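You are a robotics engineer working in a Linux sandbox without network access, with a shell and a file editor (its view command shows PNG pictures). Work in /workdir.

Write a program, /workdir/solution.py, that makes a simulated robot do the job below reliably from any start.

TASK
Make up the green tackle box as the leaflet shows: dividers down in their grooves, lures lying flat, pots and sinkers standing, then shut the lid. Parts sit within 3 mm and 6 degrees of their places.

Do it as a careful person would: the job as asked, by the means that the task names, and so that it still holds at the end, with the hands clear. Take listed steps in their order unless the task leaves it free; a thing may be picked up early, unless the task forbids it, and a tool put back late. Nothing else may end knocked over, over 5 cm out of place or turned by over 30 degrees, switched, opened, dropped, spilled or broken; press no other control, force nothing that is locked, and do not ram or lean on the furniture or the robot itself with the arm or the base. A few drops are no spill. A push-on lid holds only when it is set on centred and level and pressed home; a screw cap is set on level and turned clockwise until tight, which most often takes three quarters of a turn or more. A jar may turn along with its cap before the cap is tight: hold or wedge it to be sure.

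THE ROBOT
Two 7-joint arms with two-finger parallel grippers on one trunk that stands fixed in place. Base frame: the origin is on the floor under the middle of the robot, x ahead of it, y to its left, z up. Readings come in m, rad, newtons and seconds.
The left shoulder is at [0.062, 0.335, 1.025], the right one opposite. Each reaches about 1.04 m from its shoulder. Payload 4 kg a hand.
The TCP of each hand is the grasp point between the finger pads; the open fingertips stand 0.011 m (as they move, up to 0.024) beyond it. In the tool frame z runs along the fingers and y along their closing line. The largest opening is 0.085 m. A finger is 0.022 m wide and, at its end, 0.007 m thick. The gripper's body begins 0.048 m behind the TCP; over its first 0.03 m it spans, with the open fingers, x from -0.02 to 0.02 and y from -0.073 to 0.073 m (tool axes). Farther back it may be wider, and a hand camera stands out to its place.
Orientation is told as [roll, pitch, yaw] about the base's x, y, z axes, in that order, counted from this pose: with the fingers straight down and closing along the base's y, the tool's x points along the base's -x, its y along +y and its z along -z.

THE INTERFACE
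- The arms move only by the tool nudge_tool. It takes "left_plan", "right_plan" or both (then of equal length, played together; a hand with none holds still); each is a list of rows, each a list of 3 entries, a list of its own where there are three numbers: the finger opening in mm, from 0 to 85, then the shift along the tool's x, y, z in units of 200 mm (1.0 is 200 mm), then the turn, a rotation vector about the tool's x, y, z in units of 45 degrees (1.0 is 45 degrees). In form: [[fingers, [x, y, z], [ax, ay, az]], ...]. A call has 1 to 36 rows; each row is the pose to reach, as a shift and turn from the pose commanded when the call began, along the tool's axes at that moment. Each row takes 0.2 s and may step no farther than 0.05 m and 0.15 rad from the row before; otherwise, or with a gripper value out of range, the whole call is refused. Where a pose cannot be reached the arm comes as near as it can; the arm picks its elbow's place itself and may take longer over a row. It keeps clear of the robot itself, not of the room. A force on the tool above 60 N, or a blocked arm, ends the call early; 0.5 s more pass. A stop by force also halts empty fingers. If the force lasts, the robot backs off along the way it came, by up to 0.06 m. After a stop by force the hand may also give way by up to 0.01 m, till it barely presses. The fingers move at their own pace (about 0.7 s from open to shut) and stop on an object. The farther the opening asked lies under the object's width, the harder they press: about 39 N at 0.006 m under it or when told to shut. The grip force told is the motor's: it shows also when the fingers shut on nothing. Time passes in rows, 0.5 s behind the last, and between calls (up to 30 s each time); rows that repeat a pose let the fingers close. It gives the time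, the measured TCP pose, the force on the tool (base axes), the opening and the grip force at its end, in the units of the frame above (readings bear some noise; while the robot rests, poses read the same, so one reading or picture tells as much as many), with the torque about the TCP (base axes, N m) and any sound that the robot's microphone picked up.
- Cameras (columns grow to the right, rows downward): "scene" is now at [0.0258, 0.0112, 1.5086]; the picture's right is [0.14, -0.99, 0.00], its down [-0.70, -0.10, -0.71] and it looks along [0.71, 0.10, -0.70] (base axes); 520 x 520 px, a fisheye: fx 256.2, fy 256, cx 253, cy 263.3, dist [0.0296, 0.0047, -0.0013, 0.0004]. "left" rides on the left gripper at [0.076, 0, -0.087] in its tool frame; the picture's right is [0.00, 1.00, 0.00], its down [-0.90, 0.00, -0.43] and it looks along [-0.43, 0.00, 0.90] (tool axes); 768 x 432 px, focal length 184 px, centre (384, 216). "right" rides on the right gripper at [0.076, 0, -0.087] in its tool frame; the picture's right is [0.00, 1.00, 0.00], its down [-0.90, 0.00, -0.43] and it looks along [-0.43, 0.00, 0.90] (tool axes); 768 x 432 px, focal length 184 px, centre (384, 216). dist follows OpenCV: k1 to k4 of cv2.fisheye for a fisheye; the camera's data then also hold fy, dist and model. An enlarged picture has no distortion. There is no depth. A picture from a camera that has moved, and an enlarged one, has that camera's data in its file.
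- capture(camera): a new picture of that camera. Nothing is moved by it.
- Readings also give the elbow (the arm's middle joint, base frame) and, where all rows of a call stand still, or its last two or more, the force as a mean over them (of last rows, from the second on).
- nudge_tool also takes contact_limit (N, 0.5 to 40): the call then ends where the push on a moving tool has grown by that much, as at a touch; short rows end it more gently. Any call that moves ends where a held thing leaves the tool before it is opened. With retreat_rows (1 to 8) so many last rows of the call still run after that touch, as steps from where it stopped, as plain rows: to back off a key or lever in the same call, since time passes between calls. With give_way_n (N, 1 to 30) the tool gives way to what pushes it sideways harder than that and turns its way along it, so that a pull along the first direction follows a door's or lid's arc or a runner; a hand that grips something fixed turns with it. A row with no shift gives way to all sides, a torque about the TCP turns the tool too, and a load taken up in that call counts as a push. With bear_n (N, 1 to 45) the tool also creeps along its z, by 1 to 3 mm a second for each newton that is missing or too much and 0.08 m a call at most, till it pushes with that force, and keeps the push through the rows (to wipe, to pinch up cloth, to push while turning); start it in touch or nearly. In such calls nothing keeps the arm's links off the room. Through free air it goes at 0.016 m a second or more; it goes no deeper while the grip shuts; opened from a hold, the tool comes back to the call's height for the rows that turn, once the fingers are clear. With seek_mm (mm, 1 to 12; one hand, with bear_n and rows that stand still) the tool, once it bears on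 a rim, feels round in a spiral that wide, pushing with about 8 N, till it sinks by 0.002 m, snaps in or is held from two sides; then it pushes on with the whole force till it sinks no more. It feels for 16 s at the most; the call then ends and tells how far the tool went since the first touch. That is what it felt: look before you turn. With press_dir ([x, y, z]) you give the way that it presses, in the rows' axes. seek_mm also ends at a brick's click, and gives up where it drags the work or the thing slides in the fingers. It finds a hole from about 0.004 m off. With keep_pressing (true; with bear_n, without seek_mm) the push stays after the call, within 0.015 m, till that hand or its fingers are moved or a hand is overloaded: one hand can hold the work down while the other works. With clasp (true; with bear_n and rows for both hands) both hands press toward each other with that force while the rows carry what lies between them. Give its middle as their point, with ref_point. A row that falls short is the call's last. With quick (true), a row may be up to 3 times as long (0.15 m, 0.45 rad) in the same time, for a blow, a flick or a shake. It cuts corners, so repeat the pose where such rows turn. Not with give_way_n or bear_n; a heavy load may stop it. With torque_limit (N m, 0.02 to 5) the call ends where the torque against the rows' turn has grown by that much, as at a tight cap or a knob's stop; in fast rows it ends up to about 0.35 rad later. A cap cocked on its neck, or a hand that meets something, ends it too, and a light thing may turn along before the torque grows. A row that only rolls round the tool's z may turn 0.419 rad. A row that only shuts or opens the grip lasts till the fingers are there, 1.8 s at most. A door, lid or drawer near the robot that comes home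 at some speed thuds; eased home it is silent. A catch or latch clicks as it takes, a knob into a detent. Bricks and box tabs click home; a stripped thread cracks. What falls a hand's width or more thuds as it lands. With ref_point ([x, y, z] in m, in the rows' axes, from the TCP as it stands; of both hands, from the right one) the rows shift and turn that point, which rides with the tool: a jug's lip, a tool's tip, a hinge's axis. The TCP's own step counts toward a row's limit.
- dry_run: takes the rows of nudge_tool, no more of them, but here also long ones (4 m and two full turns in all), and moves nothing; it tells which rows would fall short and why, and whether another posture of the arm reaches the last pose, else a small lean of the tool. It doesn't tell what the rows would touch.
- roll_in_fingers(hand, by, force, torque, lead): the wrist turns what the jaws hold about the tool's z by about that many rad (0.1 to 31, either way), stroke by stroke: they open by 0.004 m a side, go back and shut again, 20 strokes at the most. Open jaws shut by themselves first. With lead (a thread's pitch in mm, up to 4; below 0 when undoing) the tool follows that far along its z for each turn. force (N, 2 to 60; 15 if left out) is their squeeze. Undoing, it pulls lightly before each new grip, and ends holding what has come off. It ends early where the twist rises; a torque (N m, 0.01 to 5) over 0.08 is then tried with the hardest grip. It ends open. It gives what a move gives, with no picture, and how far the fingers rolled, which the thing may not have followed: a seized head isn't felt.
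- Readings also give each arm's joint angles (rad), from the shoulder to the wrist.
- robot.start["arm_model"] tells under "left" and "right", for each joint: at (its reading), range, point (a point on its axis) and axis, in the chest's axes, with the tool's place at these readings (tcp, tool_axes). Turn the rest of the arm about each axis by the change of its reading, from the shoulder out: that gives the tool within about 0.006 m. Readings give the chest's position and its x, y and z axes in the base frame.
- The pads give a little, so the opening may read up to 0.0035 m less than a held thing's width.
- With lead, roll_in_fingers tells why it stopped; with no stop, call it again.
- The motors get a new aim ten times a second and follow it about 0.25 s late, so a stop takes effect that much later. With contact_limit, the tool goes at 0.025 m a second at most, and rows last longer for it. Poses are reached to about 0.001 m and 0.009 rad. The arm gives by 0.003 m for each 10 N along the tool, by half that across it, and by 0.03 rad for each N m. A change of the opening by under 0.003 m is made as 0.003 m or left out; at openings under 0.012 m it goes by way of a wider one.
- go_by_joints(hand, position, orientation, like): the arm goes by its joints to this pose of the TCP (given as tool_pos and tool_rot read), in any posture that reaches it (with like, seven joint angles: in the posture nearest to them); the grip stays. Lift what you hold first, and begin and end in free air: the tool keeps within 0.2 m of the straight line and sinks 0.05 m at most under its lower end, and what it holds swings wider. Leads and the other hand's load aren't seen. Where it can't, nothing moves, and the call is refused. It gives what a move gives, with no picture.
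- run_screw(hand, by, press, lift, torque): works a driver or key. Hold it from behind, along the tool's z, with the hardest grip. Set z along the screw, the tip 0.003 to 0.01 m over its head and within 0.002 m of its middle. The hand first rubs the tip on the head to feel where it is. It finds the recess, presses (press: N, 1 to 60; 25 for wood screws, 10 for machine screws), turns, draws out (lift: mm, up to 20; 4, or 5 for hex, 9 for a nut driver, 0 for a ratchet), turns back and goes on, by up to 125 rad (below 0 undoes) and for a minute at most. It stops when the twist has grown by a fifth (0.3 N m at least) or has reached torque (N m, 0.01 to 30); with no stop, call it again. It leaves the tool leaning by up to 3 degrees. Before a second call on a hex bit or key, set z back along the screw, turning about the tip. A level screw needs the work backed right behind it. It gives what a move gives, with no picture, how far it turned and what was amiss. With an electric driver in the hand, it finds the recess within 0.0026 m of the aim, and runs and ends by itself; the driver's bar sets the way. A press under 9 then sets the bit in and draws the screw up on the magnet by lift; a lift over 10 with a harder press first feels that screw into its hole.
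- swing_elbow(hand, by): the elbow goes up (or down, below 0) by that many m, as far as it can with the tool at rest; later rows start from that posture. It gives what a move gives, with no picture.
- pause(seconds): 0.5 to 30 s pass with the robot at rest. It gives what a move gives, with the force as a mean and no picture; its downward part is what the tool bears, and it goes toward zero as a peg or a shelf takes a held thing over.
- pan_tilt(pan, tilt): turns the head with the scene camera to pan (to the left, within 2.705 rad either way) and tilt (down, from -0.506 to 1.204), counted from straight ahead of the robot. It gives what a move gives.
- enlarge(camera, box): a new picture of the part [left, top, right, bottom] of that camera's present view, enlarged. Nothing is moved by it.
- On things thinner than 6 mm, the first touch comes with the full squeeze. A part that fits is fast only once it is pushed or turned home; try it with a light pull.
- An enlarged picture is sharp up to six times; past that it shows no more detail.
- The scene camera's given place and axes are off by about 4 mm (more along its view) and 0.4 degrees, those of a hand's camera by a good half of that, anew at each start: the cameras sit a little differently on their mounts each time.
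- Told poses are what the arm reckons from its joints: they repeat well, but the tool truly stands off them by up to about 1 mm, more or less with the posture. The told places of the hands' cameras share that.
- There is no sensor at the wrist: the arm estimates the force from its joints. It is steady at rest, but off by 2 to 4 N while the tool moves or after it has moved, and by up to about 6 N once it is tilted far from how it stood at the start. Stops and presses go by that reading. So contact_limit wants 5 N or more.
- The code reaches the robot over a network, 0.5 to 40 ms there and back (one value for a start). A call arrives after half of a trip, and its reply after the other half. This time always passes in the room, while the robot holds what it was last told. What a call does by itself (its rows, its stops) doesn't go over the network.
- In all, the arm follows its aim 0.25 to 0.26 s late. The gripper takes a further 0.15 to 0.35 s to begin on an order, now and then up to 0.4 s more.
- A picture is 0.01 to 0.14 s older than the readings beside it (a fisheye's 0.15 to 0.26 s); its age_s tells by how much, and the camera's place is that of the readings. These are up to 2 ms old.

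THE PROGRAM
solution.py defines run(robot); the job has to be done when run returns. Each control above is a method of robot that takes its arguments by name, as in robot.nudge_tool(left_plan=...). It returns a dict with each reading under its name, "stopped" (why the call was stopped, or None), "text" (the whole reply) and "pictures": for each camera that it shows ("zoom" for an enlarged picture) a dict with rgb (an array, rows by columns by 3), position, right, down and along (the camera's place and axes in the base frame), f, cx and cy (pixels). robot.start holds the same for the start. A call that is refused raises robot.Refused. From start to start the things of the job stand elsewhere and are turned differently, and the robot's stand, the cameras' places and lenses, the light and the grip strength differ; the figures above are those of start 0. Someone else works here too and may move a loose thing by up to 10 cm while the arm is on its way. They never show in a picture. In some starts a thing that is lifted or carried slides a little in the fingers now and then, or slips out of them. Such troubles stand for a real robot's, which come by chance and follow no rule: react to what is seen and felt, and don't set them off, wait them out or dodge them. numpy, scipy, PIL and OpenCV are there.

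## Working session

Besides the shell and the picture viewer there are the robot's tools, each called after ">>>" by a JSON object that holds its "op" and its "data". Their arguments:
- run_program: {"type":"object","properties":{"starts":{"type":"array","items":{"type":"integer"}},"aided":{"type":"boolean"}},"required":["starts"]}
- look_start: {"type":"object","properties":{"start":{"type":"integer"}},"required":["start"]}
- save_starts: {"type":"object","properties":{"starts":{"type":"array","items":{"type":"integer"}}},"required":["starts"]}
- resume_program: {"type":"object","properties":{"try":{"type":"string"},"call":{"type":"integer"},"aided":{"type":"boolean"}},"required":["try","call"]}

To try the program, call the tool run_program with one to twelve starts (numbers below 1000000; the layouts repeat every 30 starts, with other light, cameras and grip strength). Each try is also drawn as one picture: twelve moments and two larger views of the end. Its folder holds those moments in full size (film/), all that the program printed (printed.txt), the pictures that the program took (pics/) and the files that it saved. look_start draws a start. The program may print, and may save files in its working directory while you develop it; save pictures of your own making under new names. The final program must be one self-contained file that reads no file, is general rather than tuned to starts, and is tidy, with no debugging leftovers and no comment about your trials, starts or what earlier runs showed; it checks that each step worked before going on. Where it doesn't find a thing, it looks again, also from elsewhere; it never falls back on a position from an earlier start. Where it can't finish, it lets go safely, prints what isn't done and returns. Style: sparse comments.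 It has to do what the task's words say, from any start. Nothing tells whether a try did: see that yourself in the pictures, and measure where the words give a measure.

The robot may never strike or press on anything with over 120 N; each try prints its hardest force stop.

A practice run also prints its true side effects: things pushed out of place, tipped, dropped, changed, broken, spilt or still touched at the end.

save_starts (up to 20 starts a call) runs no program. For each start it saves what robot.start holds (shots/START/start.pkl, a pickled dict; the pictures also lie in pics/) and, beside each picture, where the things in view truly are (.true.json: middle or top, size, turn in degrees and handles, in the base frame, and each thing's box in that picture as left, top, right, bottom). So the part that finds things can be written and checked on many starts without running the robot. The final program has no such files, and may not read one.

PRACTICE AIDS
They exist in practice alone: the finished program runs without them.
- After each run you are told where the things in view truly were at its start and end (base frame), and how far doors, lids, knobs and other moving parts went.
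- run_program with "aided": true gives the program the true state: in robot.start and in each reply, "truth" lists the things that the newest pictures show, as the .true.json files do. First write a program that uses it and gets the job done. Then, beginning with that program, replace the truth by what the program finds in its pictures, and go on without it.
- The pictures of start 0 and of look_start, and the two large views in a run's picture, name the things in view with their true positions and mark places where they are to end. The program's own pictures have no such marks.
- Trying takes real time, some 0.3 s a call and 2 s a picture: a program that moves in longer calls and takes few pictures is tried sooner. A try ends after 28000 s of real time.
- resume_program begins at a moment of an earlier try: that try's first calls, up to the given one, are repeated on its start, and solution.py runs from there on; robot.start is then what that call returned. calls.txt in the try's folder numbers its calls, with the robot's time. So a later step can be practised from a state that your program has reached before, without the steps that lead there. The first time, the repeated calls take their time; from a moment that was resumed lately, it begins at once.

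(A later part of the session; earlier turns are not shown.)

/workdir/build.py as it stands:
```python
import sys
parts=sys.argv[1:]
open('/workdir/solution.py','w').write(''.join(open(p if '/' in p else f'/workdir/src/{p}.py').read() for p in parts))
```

```bash
cd /workdir && wc -l src/* && cat b.sh
```

```text
   151 src/a_base.py
    89 src/b_arm.py
   130 src/bb_things.py
   149 src/c_see.py
   213 src/cc_find.py
   206 src/cd_stray.py
   133 src/d_rig.py
   490 src/e_plan.py
   706 src/f_job.py
  2267 total
python /workdir/build.py a_base b_arm bb_things c_see cc_find cd_stray d_rig e_plan f_job "$@"
```

```bash
cd /workdir && cat src/a_base.py src/b_arm.py src/bb_things.py
```

```text
"""Makes up the green tackle box as its leaflet shows and shuts the lid."""
import contextlib
import copy
import functools
import itertools
from collections import Counter, namedtuple

import cv2
import numpy as np
from scipy import ndimage
from scipy.spatial import ConvexHull
from scipy.spatial.transform import Rotation

MM = 1e-3
DEG = np.pi / 180
HANDS = ("left", "right")
X, Y, Z = np.eye(3)
DOWN = np.diag([-1.0, 1.0, -1.0])
TABLE = 0.74


# ---------------------------------------------------------------- geometry

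def turn(vector):
    return Rotation.from_rotvec(vector).as_matrix()


def pose(place=(0, 0, 0), rot=np.eye(3)):
    T = np.eye(4)
    T[:3, :3], T[:3, 3] = rot, place
    return T


def inverse(T):
    return pose(-T[:3, :3].T @ T[:3, 3], T[:3, :3].T)


def apply(T, points):
    return np.asarray(points) @ T[:3, :3].T + T[:3, 3]


def shifted(T, by):
    return pose(T[:3, 3] + by, T[:3, :3])


def flat_pose(x, y, yaw=0.0, z=TABLE):
    return pose((x, y, z), turn(Z * yaw))


def spun(T, step):
    """T turned about its own z in steps of so many degrees."""
    return T @ np.array([pose(rot=turn(Z * a * DEG)) for a in np.arange(0, 360, step)])


def yaw_of(T):
    return np.arctan2(T[1, 0], T[0, 0])


def apart(A, B):
    """Distance and angle between two poses."""
    return (np.linalg.norm(A[:3, 3] - B[:3, 3]),
            Rotation.from_matrix(A[:3, :3].T @ B[:3, :3]).magnitude())


def unit(v):
    return v / (np.linalg.norm(v, axis=-1, keepdims=True) + 1e-12)


def grid(*axes):
    return np.stack(np.meshgrid(*axes, indexing="ij"), -1).reshape(-1, len(axes))


# A block is a row of 16 numbers: centre, half sizes, axes, and the room to keep round it.

def block(x, y, z, room=0.0):
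    """A block from its extents in mm."""
    spans = np.sort(np.array([x, y, z], float), axis=1) * MM
    return np.concatenate([spans.mean(1), np.diff(spans)[:, 0] / 2, np.eye(3).ravel(), [room * MM]])


def placed(T, blocks):
    """The blocks at one pose, or at each of a stack of poses."""
    blocks = np.asarray(blocks).reshape(-1, 16)
    R, t = T[..., None, :3, :3], T[..., None, :3, 3]
    out = np.broadcast_to(blocks, T.shape[:-2] + blocks.shape).copy()
    out[..., :3] = (R @ blocks[:, :3, None])[..., 0] + t
    out[..., 6:15] = (R @ blocks[:, 6:15].reshape(-1, 3, 3)).reshape(out.shape[:-1] + (9,))
    return out


def ends(b):
    """The corners of a block, its room included."""
    return b[:3] + (grid(*[(-1, 1)] * 3) * (b[3:6] + b[15])) @ b[6:15].reshape(3, 3).T


def rods(a, b, radius):
    along = unit(b - a)
    side = unit(np.cross(along, Y + 1e-3 * X))
    axes = np.stack([side, np.cross(along, side), along], -1).reshape(a.shape[:-1] + (9,))
    half = np.linalg.norm(b - a, axis=-1, keepdims=True) / 2 * Z
    return np.concatenate([(a + b) / 2, half, axes, np.full(a.shape[:-1] + (1,), radius)], -1)


def offsets(points, blocks):
    """How far each point lies outside each block, along each of that block's axes."""
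    R = blocks[:, 6:15].reshape(-1, 3, 3)
    local = (points @ R.transpose(1, 0, 2).reshape(3, -1)).reshape(points.shape[:-1] + (len(R), 3))
    return np.abs(local - np.einsum("ni,nij->nj", blocks[:, :3], R)) - blocks[:, 3:6]


def outside(points, blocks):
    x, y, z = np.moveaxis(offsets(points, blocks), -1, 0)
    return np.maximum(np.maximum(x, y), z)


def clearance(moving, fixed, enough=0.03):
    """Least gap to the fixed blocks for each set in moving (sets, blocks, 16), by separating axes."""
    gaps = np.full(len(moving), enough)
    a = moving.reshape(-1, 16)
    Rf = fixed[:, 6:15].reshape(-1, 3, 3)
    bound = (np.linalg.norm(a[:, 3:6], axis=1) + a[:, 15])[:, None] + fixed[:, 15] + enough
    i, j = np.nonzero((np.maximum(offsets(a[:, :3], fixed), 0) ** 2).sum(2) < bound ** 2)
    Ra = a[i, 6:15].reshape(-1, 3, 3).transpose(0, 2, 1)
    R, t = Ra @ Rf[j], (Ra @ (fixed[j, :3] - a[i, :3])[..., None])[..., 0]
    S, ha, hb = np.abs(R), a[i, 3:6], fixed[j, 3:6]
    on_a = np.abs(t) - ha - np.einsum("nij,nj->ni", S, hb)
    on_b = np.abs(np.einsum("ni,nij->nj", t, R)) - hb - np.einsum("ni,nij->nj", ha, S)
    p, q = [1, 2, 0], [2, 0, 1]
    crossed = (np.abs(t[:, q, None] * R[:, p] - t[:, p, None] * R[:, q])
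               - ha[:, p, None] * S[:, q] - ha[:, q, None] * S[:, p]
               - hb[:, None, p] * S[:, :, q] - hb[:, None, q] * S[:, :, p])
    sine = np.sqrt(np.maximum(1 - R ** 2, 1e-6))
    crossed = np.where(sine > 0.05, crossed / sine, -1).reshape(-1, 9)
    gap = np.hstack([on_a, on_b, crossed]).max(1) - a[i, 15] - fixed[j, 15]
    np.minimum.at(gaps, i // moving.shape[1], gap)
    return gaps


def depths(eye, rays, blocks):
    """Where each ray first meets a block, in lengths of that ray."""
    R = blocks[:, 6:15].reshape(-1, 3, 3)
    start = np.einsum("ni,nij->nj", eye - blocks[:, :3], R)
    step = np.einsum("pi,nij->pnj", rays, R) + 1e-12
    half = blocks[:, 3:6] + blocks[:, 15:]
    a, b = (-half - start) / step, (half - start) / step
    enter, leave = np.minimum(a, b).max(2), np.maximum(a, b).min(2)
    return np.where((enter < leave) & (enter > 0.01), enter, np.inf).min(1, initial=np.inf)


def hidden(eye, points, blocks):
    return depths(eye, points - eye, blocks) < 1 - 1.5 * MM / np.linalg.norm(points - eye, axis=1)


# ---------------------------------------------------------------- the arms

PARKED = np.array([0.0, 0.0, 0.0, 1.45, 0.0, 1.6, 0.0])


def tip_depth(opening):
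    """How far the fingertips stand beyond the TCP; both in mm."""
    return float(np.interp(opening, [0, 10, 30, 50, 70, 85], [24.4, 24.3, 23.4, 20.9, 16.3, 10.7]))


def gripper(opening):
    w, tip = opening / 2, tip_depth(opening)
    out, back = (np.interp(opening, [0, 10, 30, 50, 85], at) for at in ([56, 58, 60.5, 63, 63], [64, 67, 72, 77, 88]))
    parts = []
    for s in (-1, 1):
        outer, inner = rods(np.array([[0, s * (w + 24.5), tip - 50], [0, s * (w + 7), tip - 44]]) * MM,
                            np.array([[0, s * out, -back], [0, s * 13.2, -78]]) * MM, 6.2 * MM)
        outer[3], inner[3] = 7.5 * MM, 13.5 * MM
        parts += [block((-11, 11), (s * w, s * (w + 6.5)), (tip - 37.5, tip)),
                  block((-7.5, 7.5), (s * w, s * (w + 13)), (tip - 48, tip - 6)),
                  block((-7.5, 7.5), (s * w, s * (w + 21)), (tip - 50, tip - 34)), outer, inner]
    return np.array(parts + [
        block((-8, 8), (-out, out), (-90, -back), 6.5),
        block((-38, 38), (-42, 42), (-240, -85), 2),
        block((-20, 20), (-42, 42), (-85, -68), 2),
        block((-54, -30), (-30, 30), (-121, -78), 3),
        block((63, 97), (-16, 16), (-116, -79), 3),
        block((0, 75), (-46, 46), (-176, -123), 3)])


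class Chain:
    """Kinematics of one arm, for many postures at once."""

    def __init__(self, start, hand):
        model = start["arm_model"][hand]
        axes, chest = np.array(start["chest axes"]), np.array(start["chest position"])
        self.zero, self.limits = np.array(model["at"]), np.array(model["range"])
        self.points = np.array(model["point"]) @ axes + chest
        self.axes = unit(np.array(model["axis"]) @ axes)
        self.tool = pose(np.array(model["tcp"]) @ axes + chest, (np.array(model["tool_axes"]) @ axes).T)
        self.skews = [np.cross(np.eye(3), axis) for axis in self.axes]

    def forward(self, q):
        """Tool poses, joint points and joint axes."""
        q = np.atleast_2d(q) - self.zero
        R, t = np.tile(np.eye(3), (len(q), 1, 1)), np.zeros((len(q), 3))
        points, axes = [], []
        for K, point, axis, angle in zip(self.skews, self.points, self.axes, q.T[..., None, None]):
            points.append(R @ point + t)
            axes.append(R @ axis)
            R = R @ (np.eye(3) + np.sin(angle) * K + (1 - np.cos(angle)) * (K @ K))
            t = points[-1] - R @ point
        T = np.tile(np.eye(4), (len(q), 1, 1))
        T[:, :3, :3], T[:, :3, 3] = R, t
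        return T @ self.tool, np.stack(points, 1), np.stack(axes, 1)

    def solve(self, T, swivel, guess=None):
        """Postures for the poses T with the third joint at swivel, and whether each is sound."""
        place, pointing = T[:, :3, 3], T[:, :3, 2]
        if guess is None:
            q = np.tile([0, 0.7, 0, 1.4, 0, 1.1, 0.0], (len(T), 1))
            wrist = place - 0.31 * pointing - self.points[1]
            q[:, 0] = self.axes[0, 2] * np.arctan2(wrist[:, 1], wrist[:, 0]) + 0.5 * swivel
        else:
            q = guess.copy()
        q[:, 2] = swivel
        free = [0, 1, 3, 4, 5]
        for _ in range(14 if guess is None else 6):
            now, points, axes = self.forward(q)
            z = now[:, None, :3, 2]
            miss = np.hstack([place - now[:, :3, 3], 0.3 * np.cross(z[:, 0], pointing)])
            J = np.concatenate([np.cross(axes, now[:, None, :3, 3] - points),
                                0.3 * (axes - z * (axes * z).sum(2, keepdims=True))], 2)[:, free]
            step = np.linalg.solve(J @ J.transpose(0, 2, 1) + 1e-4 * np.eye(5), J @ miss[..., None])[..., 0]
            q[:, free] += step * np.minimum(1, 0.5 / (np.abs(step).max(1, keepdims=True) + 1e-9))
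            q[:, 3] = np.maximum(q[:, 3], 0.15)
        have, want = now[:, :3, 0], T[:, :3, 0]
        q[:, 6] += np.arctan2((np.cross(have, want) * axes[:, 6]).sum(1), (have * want).sum(1))
        q[:, 6] = (q[:, 6] + np.pi) % (2 * np.pi) - np.pi
        inside = ((q > self.limits[:, 0] + 0.08) & (q < self.limits[:, 1] - 0.08)).all(1)
        return q, inside & (np.linalg.norm(miss, axis=1) < 1.5 * MM)

    def links(self, q):
        T, points, _ = self.forward(q)
        flange = T[:, :3, 3] - 0.2 * T[:, :3, 2]
        line = np.stack([points[:, 1], points[:, 3], points[:, 5], flange], 1)
        return T, rods(line[:, :-1], line[:, 1:], 0.052)


# ---------------------------------------------------------------- the things (sizes in mm)

# A shape is a list of convex pieces: points, and the mix of colours that drops across their outline.
ANY, BRIGHT, GREEN = np.zeros(3), np.ones(3) / 3, np.array([-0.5, 1.0, 0.0])
FLOOR, RIM, ROW, PITCH = 4.0, 34.0, 29.5, 24.0
HINGE = np.array([0, 62.5, 34.5]) * MM
LID_LENGTH = 123.0


def corners(x, y, z):
    return grid(np.atleast_1d(x), np.atleast_1d(y), np.atleast_1d(z)) * MM


def lathe(profile):
    angle = np.arange(36) * 10 * DEG
    return np.vstack([np.stack([r * np.cos(angle), r * np.sin(angle), z + 0 * angle], 1) for r, z in profile]) * MM


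def groove(number):
    return -120 + PITCH * number


WALLS = [((-123, 123), (-60.5, -57.5)), ((-123, 123), (57.5, 60.5)), ((-120, 120), (-1.5, 1.5)),
         ((-123, -120), (-57.5, 57.5)), ((120, 123), (-57.5, 57.5)), ((22.5, 25.5), (1.5, 57.5))]
BOX_SHAPE = [(corners(x, y, RIM), GREEN) for x, y in WALLS]
BOX_BODY = np.array([block((-123, 123), (-60, 60), (0, FLOOR))] + [block(x, y, (0, RIM)) for x, y in WALLS]
                    + [block((groove(k) - 3.45, groove(k) + 3.45), y, (0, RIM))
                       for k in range(1, 10) for y in ((-57.5, -54.5), (-4.5, 4.5), (54.5, 57.5))])
BOX_OUTSIDE = block((-123, 123), (-61, 64), (0, RIM))
LID_FRAME = [((-123, -119), (-LID_LENGTH, -2)), ((119, 123), (-LID_LENGTH, -2)), ((-123, 123), (-LID_LENGTH, -119))]
LID_SHAPE = ([(corners(x, y, (-0.5, 2.5)), np.array([-1.0, 1.0, 0.0])) for x, y in LID_FRAME]
             + [(corners((-22, 22), (-132, -120), (-8, 3)), np.array([1.0, 0.0, -1.0]))])
LID_OPAQUE = np.array([block(x, y, (-0.5, 2.5)) for x, y in LID_FRAME] + [block((-22, 22), (-133, -118), (-9, 4))])
LID_BODY = np.array([block((-123, 123), (-60, 0), (-0.5, 3), 1), block((-122, 122), (1 - LID_LENGTH, -60), (-0.5, 3), 4),
                     block((-22, 22), (-133, -118), (-9, 4), 4)])
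RACK_SLOTS = [pose((0.034 * (k - 2.5), 0, 6 * MM)) for k in range(6)]
RACK_SHAPE = [(corners((-98, 98), (-22, 22), (0, 16)), np.array([1.0, 0.0, -1.0]))]
RACK_BODY = np.array([block((-98, 98), (-22, 22), (0, 6))]
                     + [block(np.clip([x - 12, x + 12], -98, 98), (-22, 22), (0, 16)) for x in range(-102, 103, 34)])
CARD_SIZE, CARD_LEAN = (420, 300), pose(rot=turn(Y * 29 * DEG))
CARD_SHAPE = [(apply(CARD_LEAN, corners(0, (-210, 210), (0, 300))), BRIGHT)]
CARD_BODY = np.vstack([placed(CARD_LEAN, block((0, 10), (-210, 210), (0, 300), 8)),
                       block((140, 200), (-210, 210), (0, 262), 8), block((70, 140), (-210, 210), (0, 125), 8)])


class Kind:
    """One sort of part. It stands on its origin; a lure's head is at +x, a divider is thin along x."""

    def __init__(self, name, form, shape, body, width, hue=None):
        self.name, self.form, self.shape, self.width, self.hue = name, form, shape, width, hue
        self.body = np.array(body)
        self.cloud = np.vstack([cloud for cloud, _ in shape])
        self.middle = (self.cloud.min(0) + self.cloud.max(0)) / 2
        self.height = self.cloud[:, 2].max()
        self.round = form in ("pot", "sinker")
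        fall, axis = {"divider": (90, 1.25), "pot": (90, 14), "sinker": (101, 7.3), "lure": (0, 0)}[form]
        tipped = turn(Y * fall * DEG)
        self.fallen = pose(Z * axis * MM - tipped @ self.middle, tipped) if fall else None
        self.flip = pose(self.middle) @ pose(rot=turn(X * np.pi)) @ pose(-self.middle)
        self.rests = [(pose(), 0)] + [(self.fallen, 0.02)] * bool(fall) + [(self.flip, 0.05)] * (form == "pot")


def divider():
    """Its two lower corners are cut, to lead it into the grooves."""
    tops = [corners((-1.25, 1.25), y, 29.5) for y in (-27.5, 27.5)]
    cuts = [np.vstack([corners((-1.25, 1.25), s * 25.2, 0), corners((-1.25, 1.25), s * 27.5, 2.3)]) for s in (-1, 1)]
    shape = [(np.vstack(tops), BRIGHT), (np.vstack(tops + cuts), ANY)] + [(piece, ANY) for piece in tops + cuts]
    return Kind("divider", "divider", shape, [block((-1.25, 1.25), (-27.5, 27.5), (0.5, 29.5))], 2.5, (25, 65))


def lure(name, length, width, height, cue, hue):
    rings = lathe([(0.1, -0.5), (0.6, -0.27), (0.92, -0.04), (1, 0.17), (0.88, 0.34), (0.56, 0.46), (0.14, 0.5)])
    cloud = rings[:, [2, 0, 1]] * [length + 1.5, width / 2, height / 2] + Z * (height / 2 - 0.2) * MM
    body = [block((-length / 2, 0), (-0.42 * width, 0.42 * width), (1, height - 1)),
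            block((0, length / 2), (-width / 2, width / 2), (0.5, height))]
    return Kind(name, "lure", [(cloud, np.array(cue))], body, width, hue)


def pot(name, cue, hue):
    shape = [(lathe([(14, 19), (14, 25), (13.3, 26)]), np.array(cue)), (lathe([(12.6, 0), (13, 1), (13.2, 19), (14, 25)]), ANY)]
    return Kind(name, "pot", shape, [block((-12, 12), (-12, 12), (0.5, 26))], 28, hue)


DIVIDER = divider()
SINKER = Kind("sinker", "sinker",
              [(lathe([(8, 0), (8, 7), (7.6, 11), (6.6, 16), (5.4, 19.5), (4.1, 22)]), ANY), (lathe([(4.1, 22)]), BRIGHT)],
              [block((-7, 7), (-7, 7), (0.5, 22))], 14)
POPPER = lure("white popper", 78, 22, 17, (1, 0, 0), None)
CRANK = lure("orange crank", 54, 24, 17, (0.8, 0, -0.5), (12, 64))
MINNOW = lure("green minnow", 78, 20, 16, (0, 0.8, -0.5), (58, 120))
RED = pot("red bead pot", (1, -1, 0), (-20, 14))
YELLOW = pot("yellow shot pot", (0.5, 0.5, -1), (42, 68))
BLUE = pot("blue swivel pot", (-1, 0, 1), (195, 240))
KINDS = (DIVIDER, POPPER, CRANK, MINNOW, RED, YELLOW, BLUE, SINKER)

# The leaflet: kind, row (+1 at the hinge) and the groove number at the part's middle.
LEAFLET = [(DIVIDER, 1, 4), (DIVIDER, 1, 8), (DIVIDER, 1, 9), (DIVIDER, -1, 1), (DIVIDER, -1, 3), (DIVIDER, -1, 6),
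           (CRANK, -1, 4.5), (POPPER, -1, 8), (MINNOW, 1, 2),
           (YELLOW, 1, 5), (BLUE, 1, 7), (RED, -1, 2), (SINKER, 1, 8.5), (SINKER, 1, 9.53), (SINKER, -1, 0.47)]
STAGES = (range(6), range(6, 9), range(9, 15))


class Thing:
    """A part and its pose. It is sure once a hand's camera has seen it there; rolled is None until that is known."""

    def __init__(self, kind, T, quality=0.0, sure=False):
        self.kind, self.T, self.quality, self.sure = kind, T, quality, sure
        self.rolled = None

    @property
    def place(self):
        return apply(self.T, self.kind.middle)

    @property
    def tilt(self):
        return np.arccos(np.clip(self.T[2, 2], -1, 1))

    @property
    def upright(self):
        return self.tilt < 2 * DEG

    def around(self, margin):
        """The corners of a box that holds it with a margin."""
        return apply(self.T, grid(*zip(self.kind.cloud.min(0) - margin, self.kind.cloud.max(0) + margin)))


def lid_pose(box, angle):
    return box @ pose(HINGE, turn(-X * angle))
```

```bash
cd /workdir && cat src/c_see.py src/cc_find.py
```

```text
# ---------------------------------------------------------------- pictures

class View:
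    """A picture without distortion, and the camera that took it."""

    def __init__(self, picture, camera=None, blockers=()):
        self.rgb, self.blockers = picture["rgb"], np.reshape(blockers, (-1, 16))
        self.f, self.centre = picture["f"], np.array([picture["cx"], picture["cy"]]) - 0.5
        if camera is None:
            camera = pose(picture["position"], np.array([picture[k] for k in ("right", "down", "along")]).T)
        self.camera = camera
        self.log = cv2.GaussianBlur(np.log(self.rgb.astype(np.float32) + 12), (0, 0), 0.8)

    @property
    def eye(self):
        return self.camera[:3, 3]

    def project(self, points):
        local = (points - self.eye) @ self.camera[:3, :3]
        return self.centre + self.f * local[..., :2] / np.maximum(local[..., 2:], 1e-3)

    def inside(self, pixels, border=2):
        return ((pixels > border) & (pixels < np.array(self.rgb.shape[1::-1]) - 1 - border)).all(-1)

    def sample(self, pixels):
        return cv2.remap(self.log, pixels.astype(np.float32), None, cv2.INTER_LINEAR,
                         borderMode=cv2.BORDER_REPLICATE)


class Map:
    """Pictures laid out flat on a level plane, in logarithmic colours; rows run along x."""

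    STEP = 1.25 * MM

    def __init__(self, views, z, low=(0.12, -0.62), high=(1.0, 0.70)):
        self.low, self.z = np.array(low), z
        xs, ys = (np.arange(a, b, self.STEP) for a, b in zip(low, high))
        self.points = grid(xs, ys, [z]).reshape(len(xs), len(ys), 3)
        self.log = np.zeros(self.points.shape, np.float32)
        total = np.zeros(self.points.shape[:2], np.float32)
        for view in views:
            pixels = view.project(self.points)
            edge = np.minimum(pixels, np.array(view.rgb.shape[1::-1]) - 1 - pixels).min(2)
            weight = np.clip(edge / 30, 0, 1) ** 2
            self.log += view.sample(pixels) * weight[..., None]
            total += weight
        self.seen = total > 0.005
        self.log /= np.maximum(total, 1e-6)[..., None]

    def place(self, index):
        return self.low + np.asarray(index) * self.STEP

    def index(self, place):
        return (np.asarray(place)[..., :2] - self.low) / self.STEP


def outline(T, shape, view, blockers=(), spacing=5.0):
    """Visible points on the outlines of a shape's convex pieces, their outward normals and cues."""
    found = []
    for cloud, cue in shape:
        points = apply(T, cloud)
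        pixels = view.project(points)
        ring = cv2.convexHull(pixels.astype(np.float32), returnPoints=False)[:, 0]
        ring = np.append(ring, ring[0])
        sides = np.diff(pixels[ring], axis=0)
        length = np.concatenate([[0], np.cumsum(np.linalg.norm(sides, axis=1))])
        count = int(np.clip(length[-1] / spacing, 16, 120))
        at = np.interp((np.arange(count) + 0.5) / count * length[-1], length, np.arange(len(ring)))
        k, part = np.minimum(at.astype(int), len(sides) - 1), at[:, None] % 1
        found.append(np.hstack([points[ring[k]] * (1 - part) + points[ring[k + 1]] * part,
                                unit(sides[k, ::-1] * [1, -1]), np.tile(cue, (count, 1))]))
    found = np.vstack(found)
    found = found[view.inside(view.project(found[:, :3]))]
    own = [placed(T, DIVIDER.body)] if shape is DIVIDER.shape else []
    found = found[~hidden(view.eye, found[:, :3], np.vstack([view.blockers, *blockers, *own]))]
    return found[:, :3], found[:, 3:5], found[:, 5:]


def edge_profiles(T, sights, moves, blockers, span):
    """Edge strength across the outline, and how far each move carries each outline point (pixels)."""
    parts = []
    for view, shape in sights:
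        points, normals, cues = outline(T, shape, view, blockers)
        pixels = view.project(points)
        steps = moves[:, None, :3] + np.cross(moves[:, None, 3:], points - T[:3, 3])
        J = ((view.project(points + 1e-3 * steps) - pixels) * normals).sum(2).T * 1e3
        parts.append((view, pixels, normals, cues, J))
    J = np.vstack([part[4] for part in parts])
    if len(J) < 8:
        return None, None
    half = int(min(np.linalg.norm(J, axis=1).max() * span * 1.3, 150)) + 6
    across = np.arange(-half - 1, half + 2)
    strengths = []
    for view, pixels, normals, cues, _ in parts:
        if len(pixels):
            colours = view.sample(pixels[:, None] + normals[:, None] * across[:, None])
            drop = colours[:, :-2] - colours[:, 2:]
            strengths.append(np.where(cues.any(1)[:, None], (drop * cues[:, None]).sum(2), np.abs(drop).mean(2)))
    return np.vstack(strengths), J


def fit(T, sights, moves, blockers=()):
    """Moves T, within about one of each of the moves, until each (view, shape) of sights agrees.

    A move is a shift and a turn about T's origin. Returns the pose and the share of its outline seen.
    """
    moves, random = np.array(moves, float), np.random.default_rng(0)
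    total = np.zeros(len(moves))
    for span in (1.0, 0.25, 0, 0, 0):
        strength, J = edge_profiles(T, sights, moves, blockers, span)
        if strength is None:
            return T, 0.0
        half, rows = strength.shape[1] // 2, np.arange(len(J))
        crest = strength >= ndimage.maximum_filter1d(strength, 3)
        score = np.maximum(strength - 0.015, 0) * crest
        score = score / (score + 0.04)
        if span:
            best, radius = np.zeros((1, len(moves))), span
            pace = np.median(np.linalg.norm(J, axis=1))
            while radius == span or radius * pace > 1.5:
                near = ndimage.maximum_filter1d(score, 2 * int(max(1, radius * pace / 7)) + 1)
                tries = best[random.integers(len(best), size=1500)]
                tries += radius * random.uniform(-1, 1, tries.shape)
                lines = best[0] + np.kron(np.eye(len(moves)), np.linspace(-span, span, 61)[:, None])
                tries = np.vstack([best, tries, lines])
                columns = np.clip(np.rint(tries @ J.T).astype(int) + half, 0, 2 * half)
                value = near[rows, columns].mean(1) - 0.01 * ((total + tries) ** 2).sum(1)
                best, radius = tries[np.argsort(-value)[:12]], radius / 2.5
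            step = best[0]
        else:
            at = half - 3 + np.argmax(score[:, half - 3:half + 4] * np.hanning(13)[3:10], axis=1)
            before, here, after = (strength[rows, at + k] for k in (-1, 0, 1))
            miss = at - half + np.clip((after - before) / np.maximum(4 * here - 2 * before - 2 * after, 1e-6), -0.5, 0.5)
            weight = score[rows, at] / (1 + (miss / 1.2) ** 2)
            step = np.linalg.solve((J.T * weight) @ J + 4 * np.eye(len(moves)), (J.T * weight) @ miss - 4 * total)
        total += step
        twist = step @ moves
        T = pose(T[:3, 3] + twist[:3], turn(twist[3:]) @ T[:3, :3])
    return T, float((score[rows, at] / (1 + (miss / 2.5) ** 4)).mean())


def shifts(size, *directions):
    return [np.concatenate([d * size, np.zeros(3)]) for d in directions]


def turns(size, *axes):
    return [np.concatenate([np.zeros(3), a * size]) for a in axes]


# ---------------------------------------------------------------- finding things

def patches(mask, least, most):
    """Middle, long axis' heading and cells of each patch whose area lies between so many square mm."""
    labels, _ = ndimage.label(mask)
    found = []
    for number, window in enumerate(ndimage.find_objects(labels), 1):
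        cells = np.argwhere(labels[window] == number) + [window[0].start, window[1].start]
        if least <= len(cells) * (Map.STEP / MM) ** 2 <= most:
            axis = np.linalg.eigh(np.cov(cells.T))[1][:, 1]
            found.append((cells.mean(0), np.arctan2(axis[1], axis[0]), cells))
    return found


def tidied(mask, close=0, opened=0):
    """The mask with gaps closed, then thin parts removed; sizes in mm."""
    mask = mask.astype(np.uint8)
    for operation, size in ((cv2.MORPH_CLOSE, close), (cv2.MORPH_OPEN, opened)):
        size = 2 * int(size * MM / Map.STEP / 2) + 1
        mask = cv2.morphologyEx(mask, operation, cv2.getStructuringElement(cv2.MORPH_ELLIPSE, (size, size)))
    return mask > 0


class Colours:
    """Lightness, chroma and hue of a picture, told against the table's own grey."""

    def __init__(self, colours, window=25):
        self.light = colours.mean(2)
        red, yellow = colours[..., 0] - colours[..., 1:].mean(2), 0.866 * (colours[..., 1] - colours[..., 2])
        self.chroma, self.hue = np.hypot(red, yellow), np.arctan2(yellow, red) / DEG
        small = np.clip(128 + 100 * self.light[::2, ::2], 0, 255).astype(np.uint8)
        self.local = self.light - (cv2.resize(cv2.medianBlur(small, window), self.light.shape[::-1]) - 128.0) / 100

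    def coloured(self, low, high, least):
        return ((self.hue - low) % 360 < high - low) & (self.chroma > least)

    def evidence(self, kind):
        if kind is SINKER:
            return (self.local < -0.13) & (self.chroma < 0.25)
        if kind is POPPER:
            return (self.local > 0.2) & (self.chroma < 0.14) & (self.light > 0.25) | self.coloured(*RED.hue, 0.3)
        if kind is DIVIDER:
            return self.coloured(*kind.hue, 0.1) & (self.chroma < 0.45) & (self.light > 0.1)
        return self.coloured(*kind.hue, 0.2 if kind.round else 0.3)


class Scan(Map, Colours):
    """A map of the table top, on which what has been found is covered."""

    def __init__(self, views):
        Map.__init__(self, views, TABLE, (0.12, -0.76), (1.0, 0.70))
        self.views, self.eye, self.free = views, views[0].eye, self.seen.copy()
        middle = self.seen & (np.abs(self.points[..., 0] - 0.52) < 0.13) & (np.abs(self.points[..., 1] + 0.05) < 0.45)
        Colours.__init__(self, self.log - np.median(self.log[middle], axis=0))

    def shadow(self, points, grow=0):
        """The cells that a convex body hides from the camera."""
        drop = np.maximum(self.eye[2] - points[:, 2:], 0.02)
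        cells = self.index(self.eye + (points - self.eye) * (self.eye[2] - self.z) / drop)
        ring = cv2.convexHull(np.rint(cells[:, ::-1]).astype(np.int32))
        mask = cv2.fillConvexPoly(np.zeros(self.seen.shape, np.uint8), ring, 1)
        return cv2.polylines(mask, [ring], True, 1, 1 + int(2 * grow * MM / self.STEP)) > 0

    def cover(self, blocks, grow):
        for b in blocks:
            self.free &= ~self.shadow(ends(b), grow)

    def lifted(self, index, height):
        """The place of something that high which shows at this cell."""
        place = self.place(index)
        return place + (self.eye[:2] - place) * height / (self.eye[2] - self.z)

    def best_view(self, place):
        return min(self.views, key=lambda v: np.abs(v.project(place) / v.rgb.shape[1::-1] - 0.5).max())

    def sights(self, T, shape):
        return [(self.best_view(T[:3, 3]), shape)]

    def table_edges(self):
        """The x of the table's front edge and the y of the wall at its left."""
        light = cv2.GaussianBlur(self.light, (0, 0), 1)
        (i0, j0), (i1, j1) = self.index([[0.47, -0.45], [0.62, 0.42]]).astype(int)
        ahead = np.quantile(light[4:i0, j0:j1] - light[:i0 - 4, j0:j1], 0.3, axis=1)
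        beside = np.quantile(light[i0:i1, j1:], 0.3, axis=0)
        front = np.flatnonzero(ahead > 0.45 * ahead.max()).max(initial=0)
        wall = np.append(np.flatnonzero(beside > 0.2), len(beside))[0]
        return self.place((front + 2, j1 + wall))

    def cards(self):
        """Poses of the two leaflets that stand on the table, each at the middle of its foot."""
        light = cv2.GaussianBlur(self.light, (0, 0), 1)
        behind = np.roll(light, -3, 0)
        plain = (self.chroma < 0.14) & (light < 0.25) & (np.abs(self.local) < 0.25)
        foot = np.clip((behind - np.roll(light, 2, 0) - 0.03) / 0.1, 0, 1) * (behind > 0.03)
        foot *= np.roll(ndimage.uniform_filter1d(plain.astype(np.float32), 16, axis=0), 12, 0) ** 2
        foot = np.where(self.seen, ndimage.maximum_filter1d(foot, 3, axis=0) * self.free, 0.3).astype(np.float32)
        foot[:int(self.index([0.55, 0])[0])] = 0
        width, slopes, scores = int(CARD_SIZE[0] * MM / self.STEP), np.arange(-0.24, 0.24, 0.008), []
        window = np.concatenate([np.full(40, -0.25 / 40), np.full(width, 1 / width), np.full(40, -0.25 / 40)])
        for slope in slopes:
            lean = np.float32([[1, 0, 0], [slope, 1, -slope * foot.shape[1] / 2]])
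            level = cv2.warpAffine(foot, lean, foot.shape[::-1], flags=cv2.INTER_LINEAR | cv2.WARP_INVERSE_MAP)
            scores.append(cv2.filter2D(level, -1, window[None], borderType=cv2.BORDER_CONSTANT)[::2, ::4])
        scores, found = np.array(scores), []
        while len(found) < 2 and scores.max() > 0.25:
            k, row, column = np.array(np.unravel_index(scores.argmax(), scores.shape)) * [1, 2, 4]
            scores[:, :, max(0, (column - width) // 4):(column + width) // 4] = 0
            T = flat_pose(*self.place((row + slopes[k] * (column - foot.shape[1] / 2), column)), -np.arctan(slopes[k]))
            found.append(fit(T, [(view, CARD_SHAPE) for view in self.views],
                             shifts(6 * MM, X) + shifts(40 * MM, T[:3, 1]) + turns(1.5 * DEG, Z))[0])
        return found

    def box(self, before):
        """Pose and lid angle of the box, looked for also where it was before; None for both if it isn't seen."""
        green, guesses, found = self.coloured(100, 150, 0.11) & self.free, [] if before is None else [before], []
        for gaps in (12, 36):
            for _, _, cells in patches(tidied(green, gaps, 30), 15000, 80000):
                middle, sides, angle = cv2.minAreaRect(cells.astype(np.float32))
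                guesses += [flat_pose(*self.lifted(middle, 17 * MM), (angle + 90 * quarter) * DEG)
                            for quarter in ((0, 2) if sides[0] > sides[1] else (1, 3))]
        for T in guesses:
            T, quality = fit(T, [(view, BOX_SHAPE) for view in self.views], shifts(22 * MM, X, Y) + turns(9 * DEG, Z))
            opened, seen = find_lid(T, self.views, np.array([3, 95, 107, 119, 131, 143]) * DEG)
            found.append((quality + seen, T, opened))
        quality, T, opened = max(found, key=lambda f: f[0], default=(0, None, None))
        return (T, opened) if quality > 0.6 else (None, None)

    def rack(self):
        """The rack's pose, or None."""
        wood = tidied(self.coloured(5, 65, 0.15) & self.free, 12, 16)
        found = [(None, 0.3)]
        for middle, heading, cells in patches(wood, 4000, 20000):
            T = flat_pose(*self.lifted(middle, 12 * MM), heading)
            found.append(fit(T, self.sights(T, RACK_SHAPE), shifts(25 * MM, T[:3, 0]) + shifts(12 * MM, T[:3, 1])
                             + turns(8 * DEG, Z)))
        return max(found, key=lambda f: f[1])[0]

    def things(self, kind, count, doubts=()):
        """The likeliest things of a kind; each is then covered, so that it isn't found twice."""
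        marked = self.evidence(kind) & self.free
        least, most, opened = {"divider": (600, 2600, 9), "lure": (200, 2600, 5), "pot": (50, 1300, 2.5),
                               "sinker": (50, 900, 5)}[kind.form]
        found = []
        for middle, heading, cells in patches(tidied(marked, 5, opened), least, most) if count else ():
            poses = [] if kind is DIVIDER else [flat_pose(*self.lifted(middle, kind.height * 0.6), heading + a)
                                                 for a in ((0,) if kind.round else (0, np.pi))]
            if kind.fallen is not None:
                poses += [flat_pose(*self.lifted(middle, kind.width / 2 * MM), heading + a * DEG) @ kind.fallen
                          for a in (range(0, 360, 90) if kind.round else (90,))]
            tried = []
            for T in poses:
                thing = Thing(kind, T)
                thing.T, thing.quality = refit(thing, [self.best_view(thing.place)], 12 * MM, 25 * DEG)
                inside = self.shadow(apply(thing.T, kind.shape[0][0]))
                overlap = (marked & inside).sum() / max((inside & self.free).sum(), 0.4 * inside.sum(), len(cells))
                thing.quality *= min(1, 0.35 + overlap) * (1 if thing.upright or not kind.round else 0.85)
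                tried.append(thing)
            found.append(max(tried, key=lambda thing: thing.quality))
        kept = []
        for thing in sorted(found, key=lambda thing: -thing.quality):
            others = [other.place for other in kept] + [other.place for other in doubts if other.kind is kind]
            if len(kept) < count and thing.quality > 0.25 and all(np.linalg.norm(thing.place - p) > 0.02 for p in others):
                kept.append(thing)
                self.free &= ~self.shadow(apply(thing.T, kind.cloud), 5)
        return kept


def refit(thing, views, reach, spin, blockers=(), rise=0):
    """Fits a thing that rests on something level; where that fits badly, from starts all round as well."""
    kind, T = thing.kind, thing.T
    across = unit(T[:3, 1] * [1, 1, 0] + 1e-6 * Y)
    sights = [(view, kind.shape) for view in views]

    def attempt(T, along):
        moves = shifts(along, np.cross(across, Z)) + shifts(min(reach, 0.01), across) + (shifts(rise, Z) if rise else [])
        return fit(T, sights, moves + ([] if kind.round and thing.upright else turns(spin, Z)), blockers)

    found = [attempt(T, min(reach, 0.01))]
    if reach > 0.015 and found[0][1] < 0.72:
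        found += [attempt(shifted(T, way * distance), 7 * MM) for distance, step in ((0.5 * reach, 60), (0.9 * reach, 36))
                  for way in spun(pose(), step)[:, :3, 0]]
    T, quality = max(found, key=lambda f: f[1])
    if kind.form == "lure" and reach > 0.01 and quality < 0.72:
        found += [attempt(start, 0.028) for start in spun(T, 180)]
    return max(found, key=lambda f: f[1])


def share_in_view(thing, views, blockers):
    seen, whole = (sum(len(outline(thing.T, thing.kind.shape, view, b)[0]) for view in views) for b in (blockers, ()))
    return seen / max(whole, 1)


def find_roll(lure, view):
    """How far a lure is rolled about its length, told by its eye; None if the eye doesn't show."""
    kind, rolls = lure.kind, np.arange(-70, 70, 0.5) * DEG
    eye = lathe([(0.5, 0), (2.05, 0)]) + [0.355 * np.ptp(kind.cloud[:, 0]), 0.7 * MM, 0.41 * kind.height]
    eyes = eye + np.outer(np.arange(-4.5, 4.6, 0.25), X)[:, None] * MM
    pixels = view.project(apply(lure.T, eyes @ turn(-np.outer(rolls, X))[:, None] + kind.middle))
    colours = view.sample(pixels.reshape(-1, len(eye), 2)) @ np.float32([0.6, 0.6, -0.2])
    pupil, ring = colours[:, :36], colours[:, 36:]
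    score = (ring.mean(1) - ring.std(1) - pupil.mean(1) - pupil.std(1)).reshape(len(rolls), -1).max(1)
    weight = np.maximum(score - 0.75 * score.max(), 0) * (np.abs(rolls - rolls[score.argmax()]) < 8 * DEG)
    return np.average(rolls, weights=weight) if score.max() > 0.2 else None


def find_lid(box, views, angles):
    """The lid's angle, and the share of its outline seen there."""
    T, quality = max((fit(lid_pose(box, angle), [(view, LID_SHAPE) for view in views],
                          turns(7 * DEG, box[:3, 0]) + shifts(MM, X, Y)) for angle in angles), key=lambda f: f[1])
    local = inverse(box) @ T
    return np.arctan2(local[1, 2], local[1, 1]), quality
```

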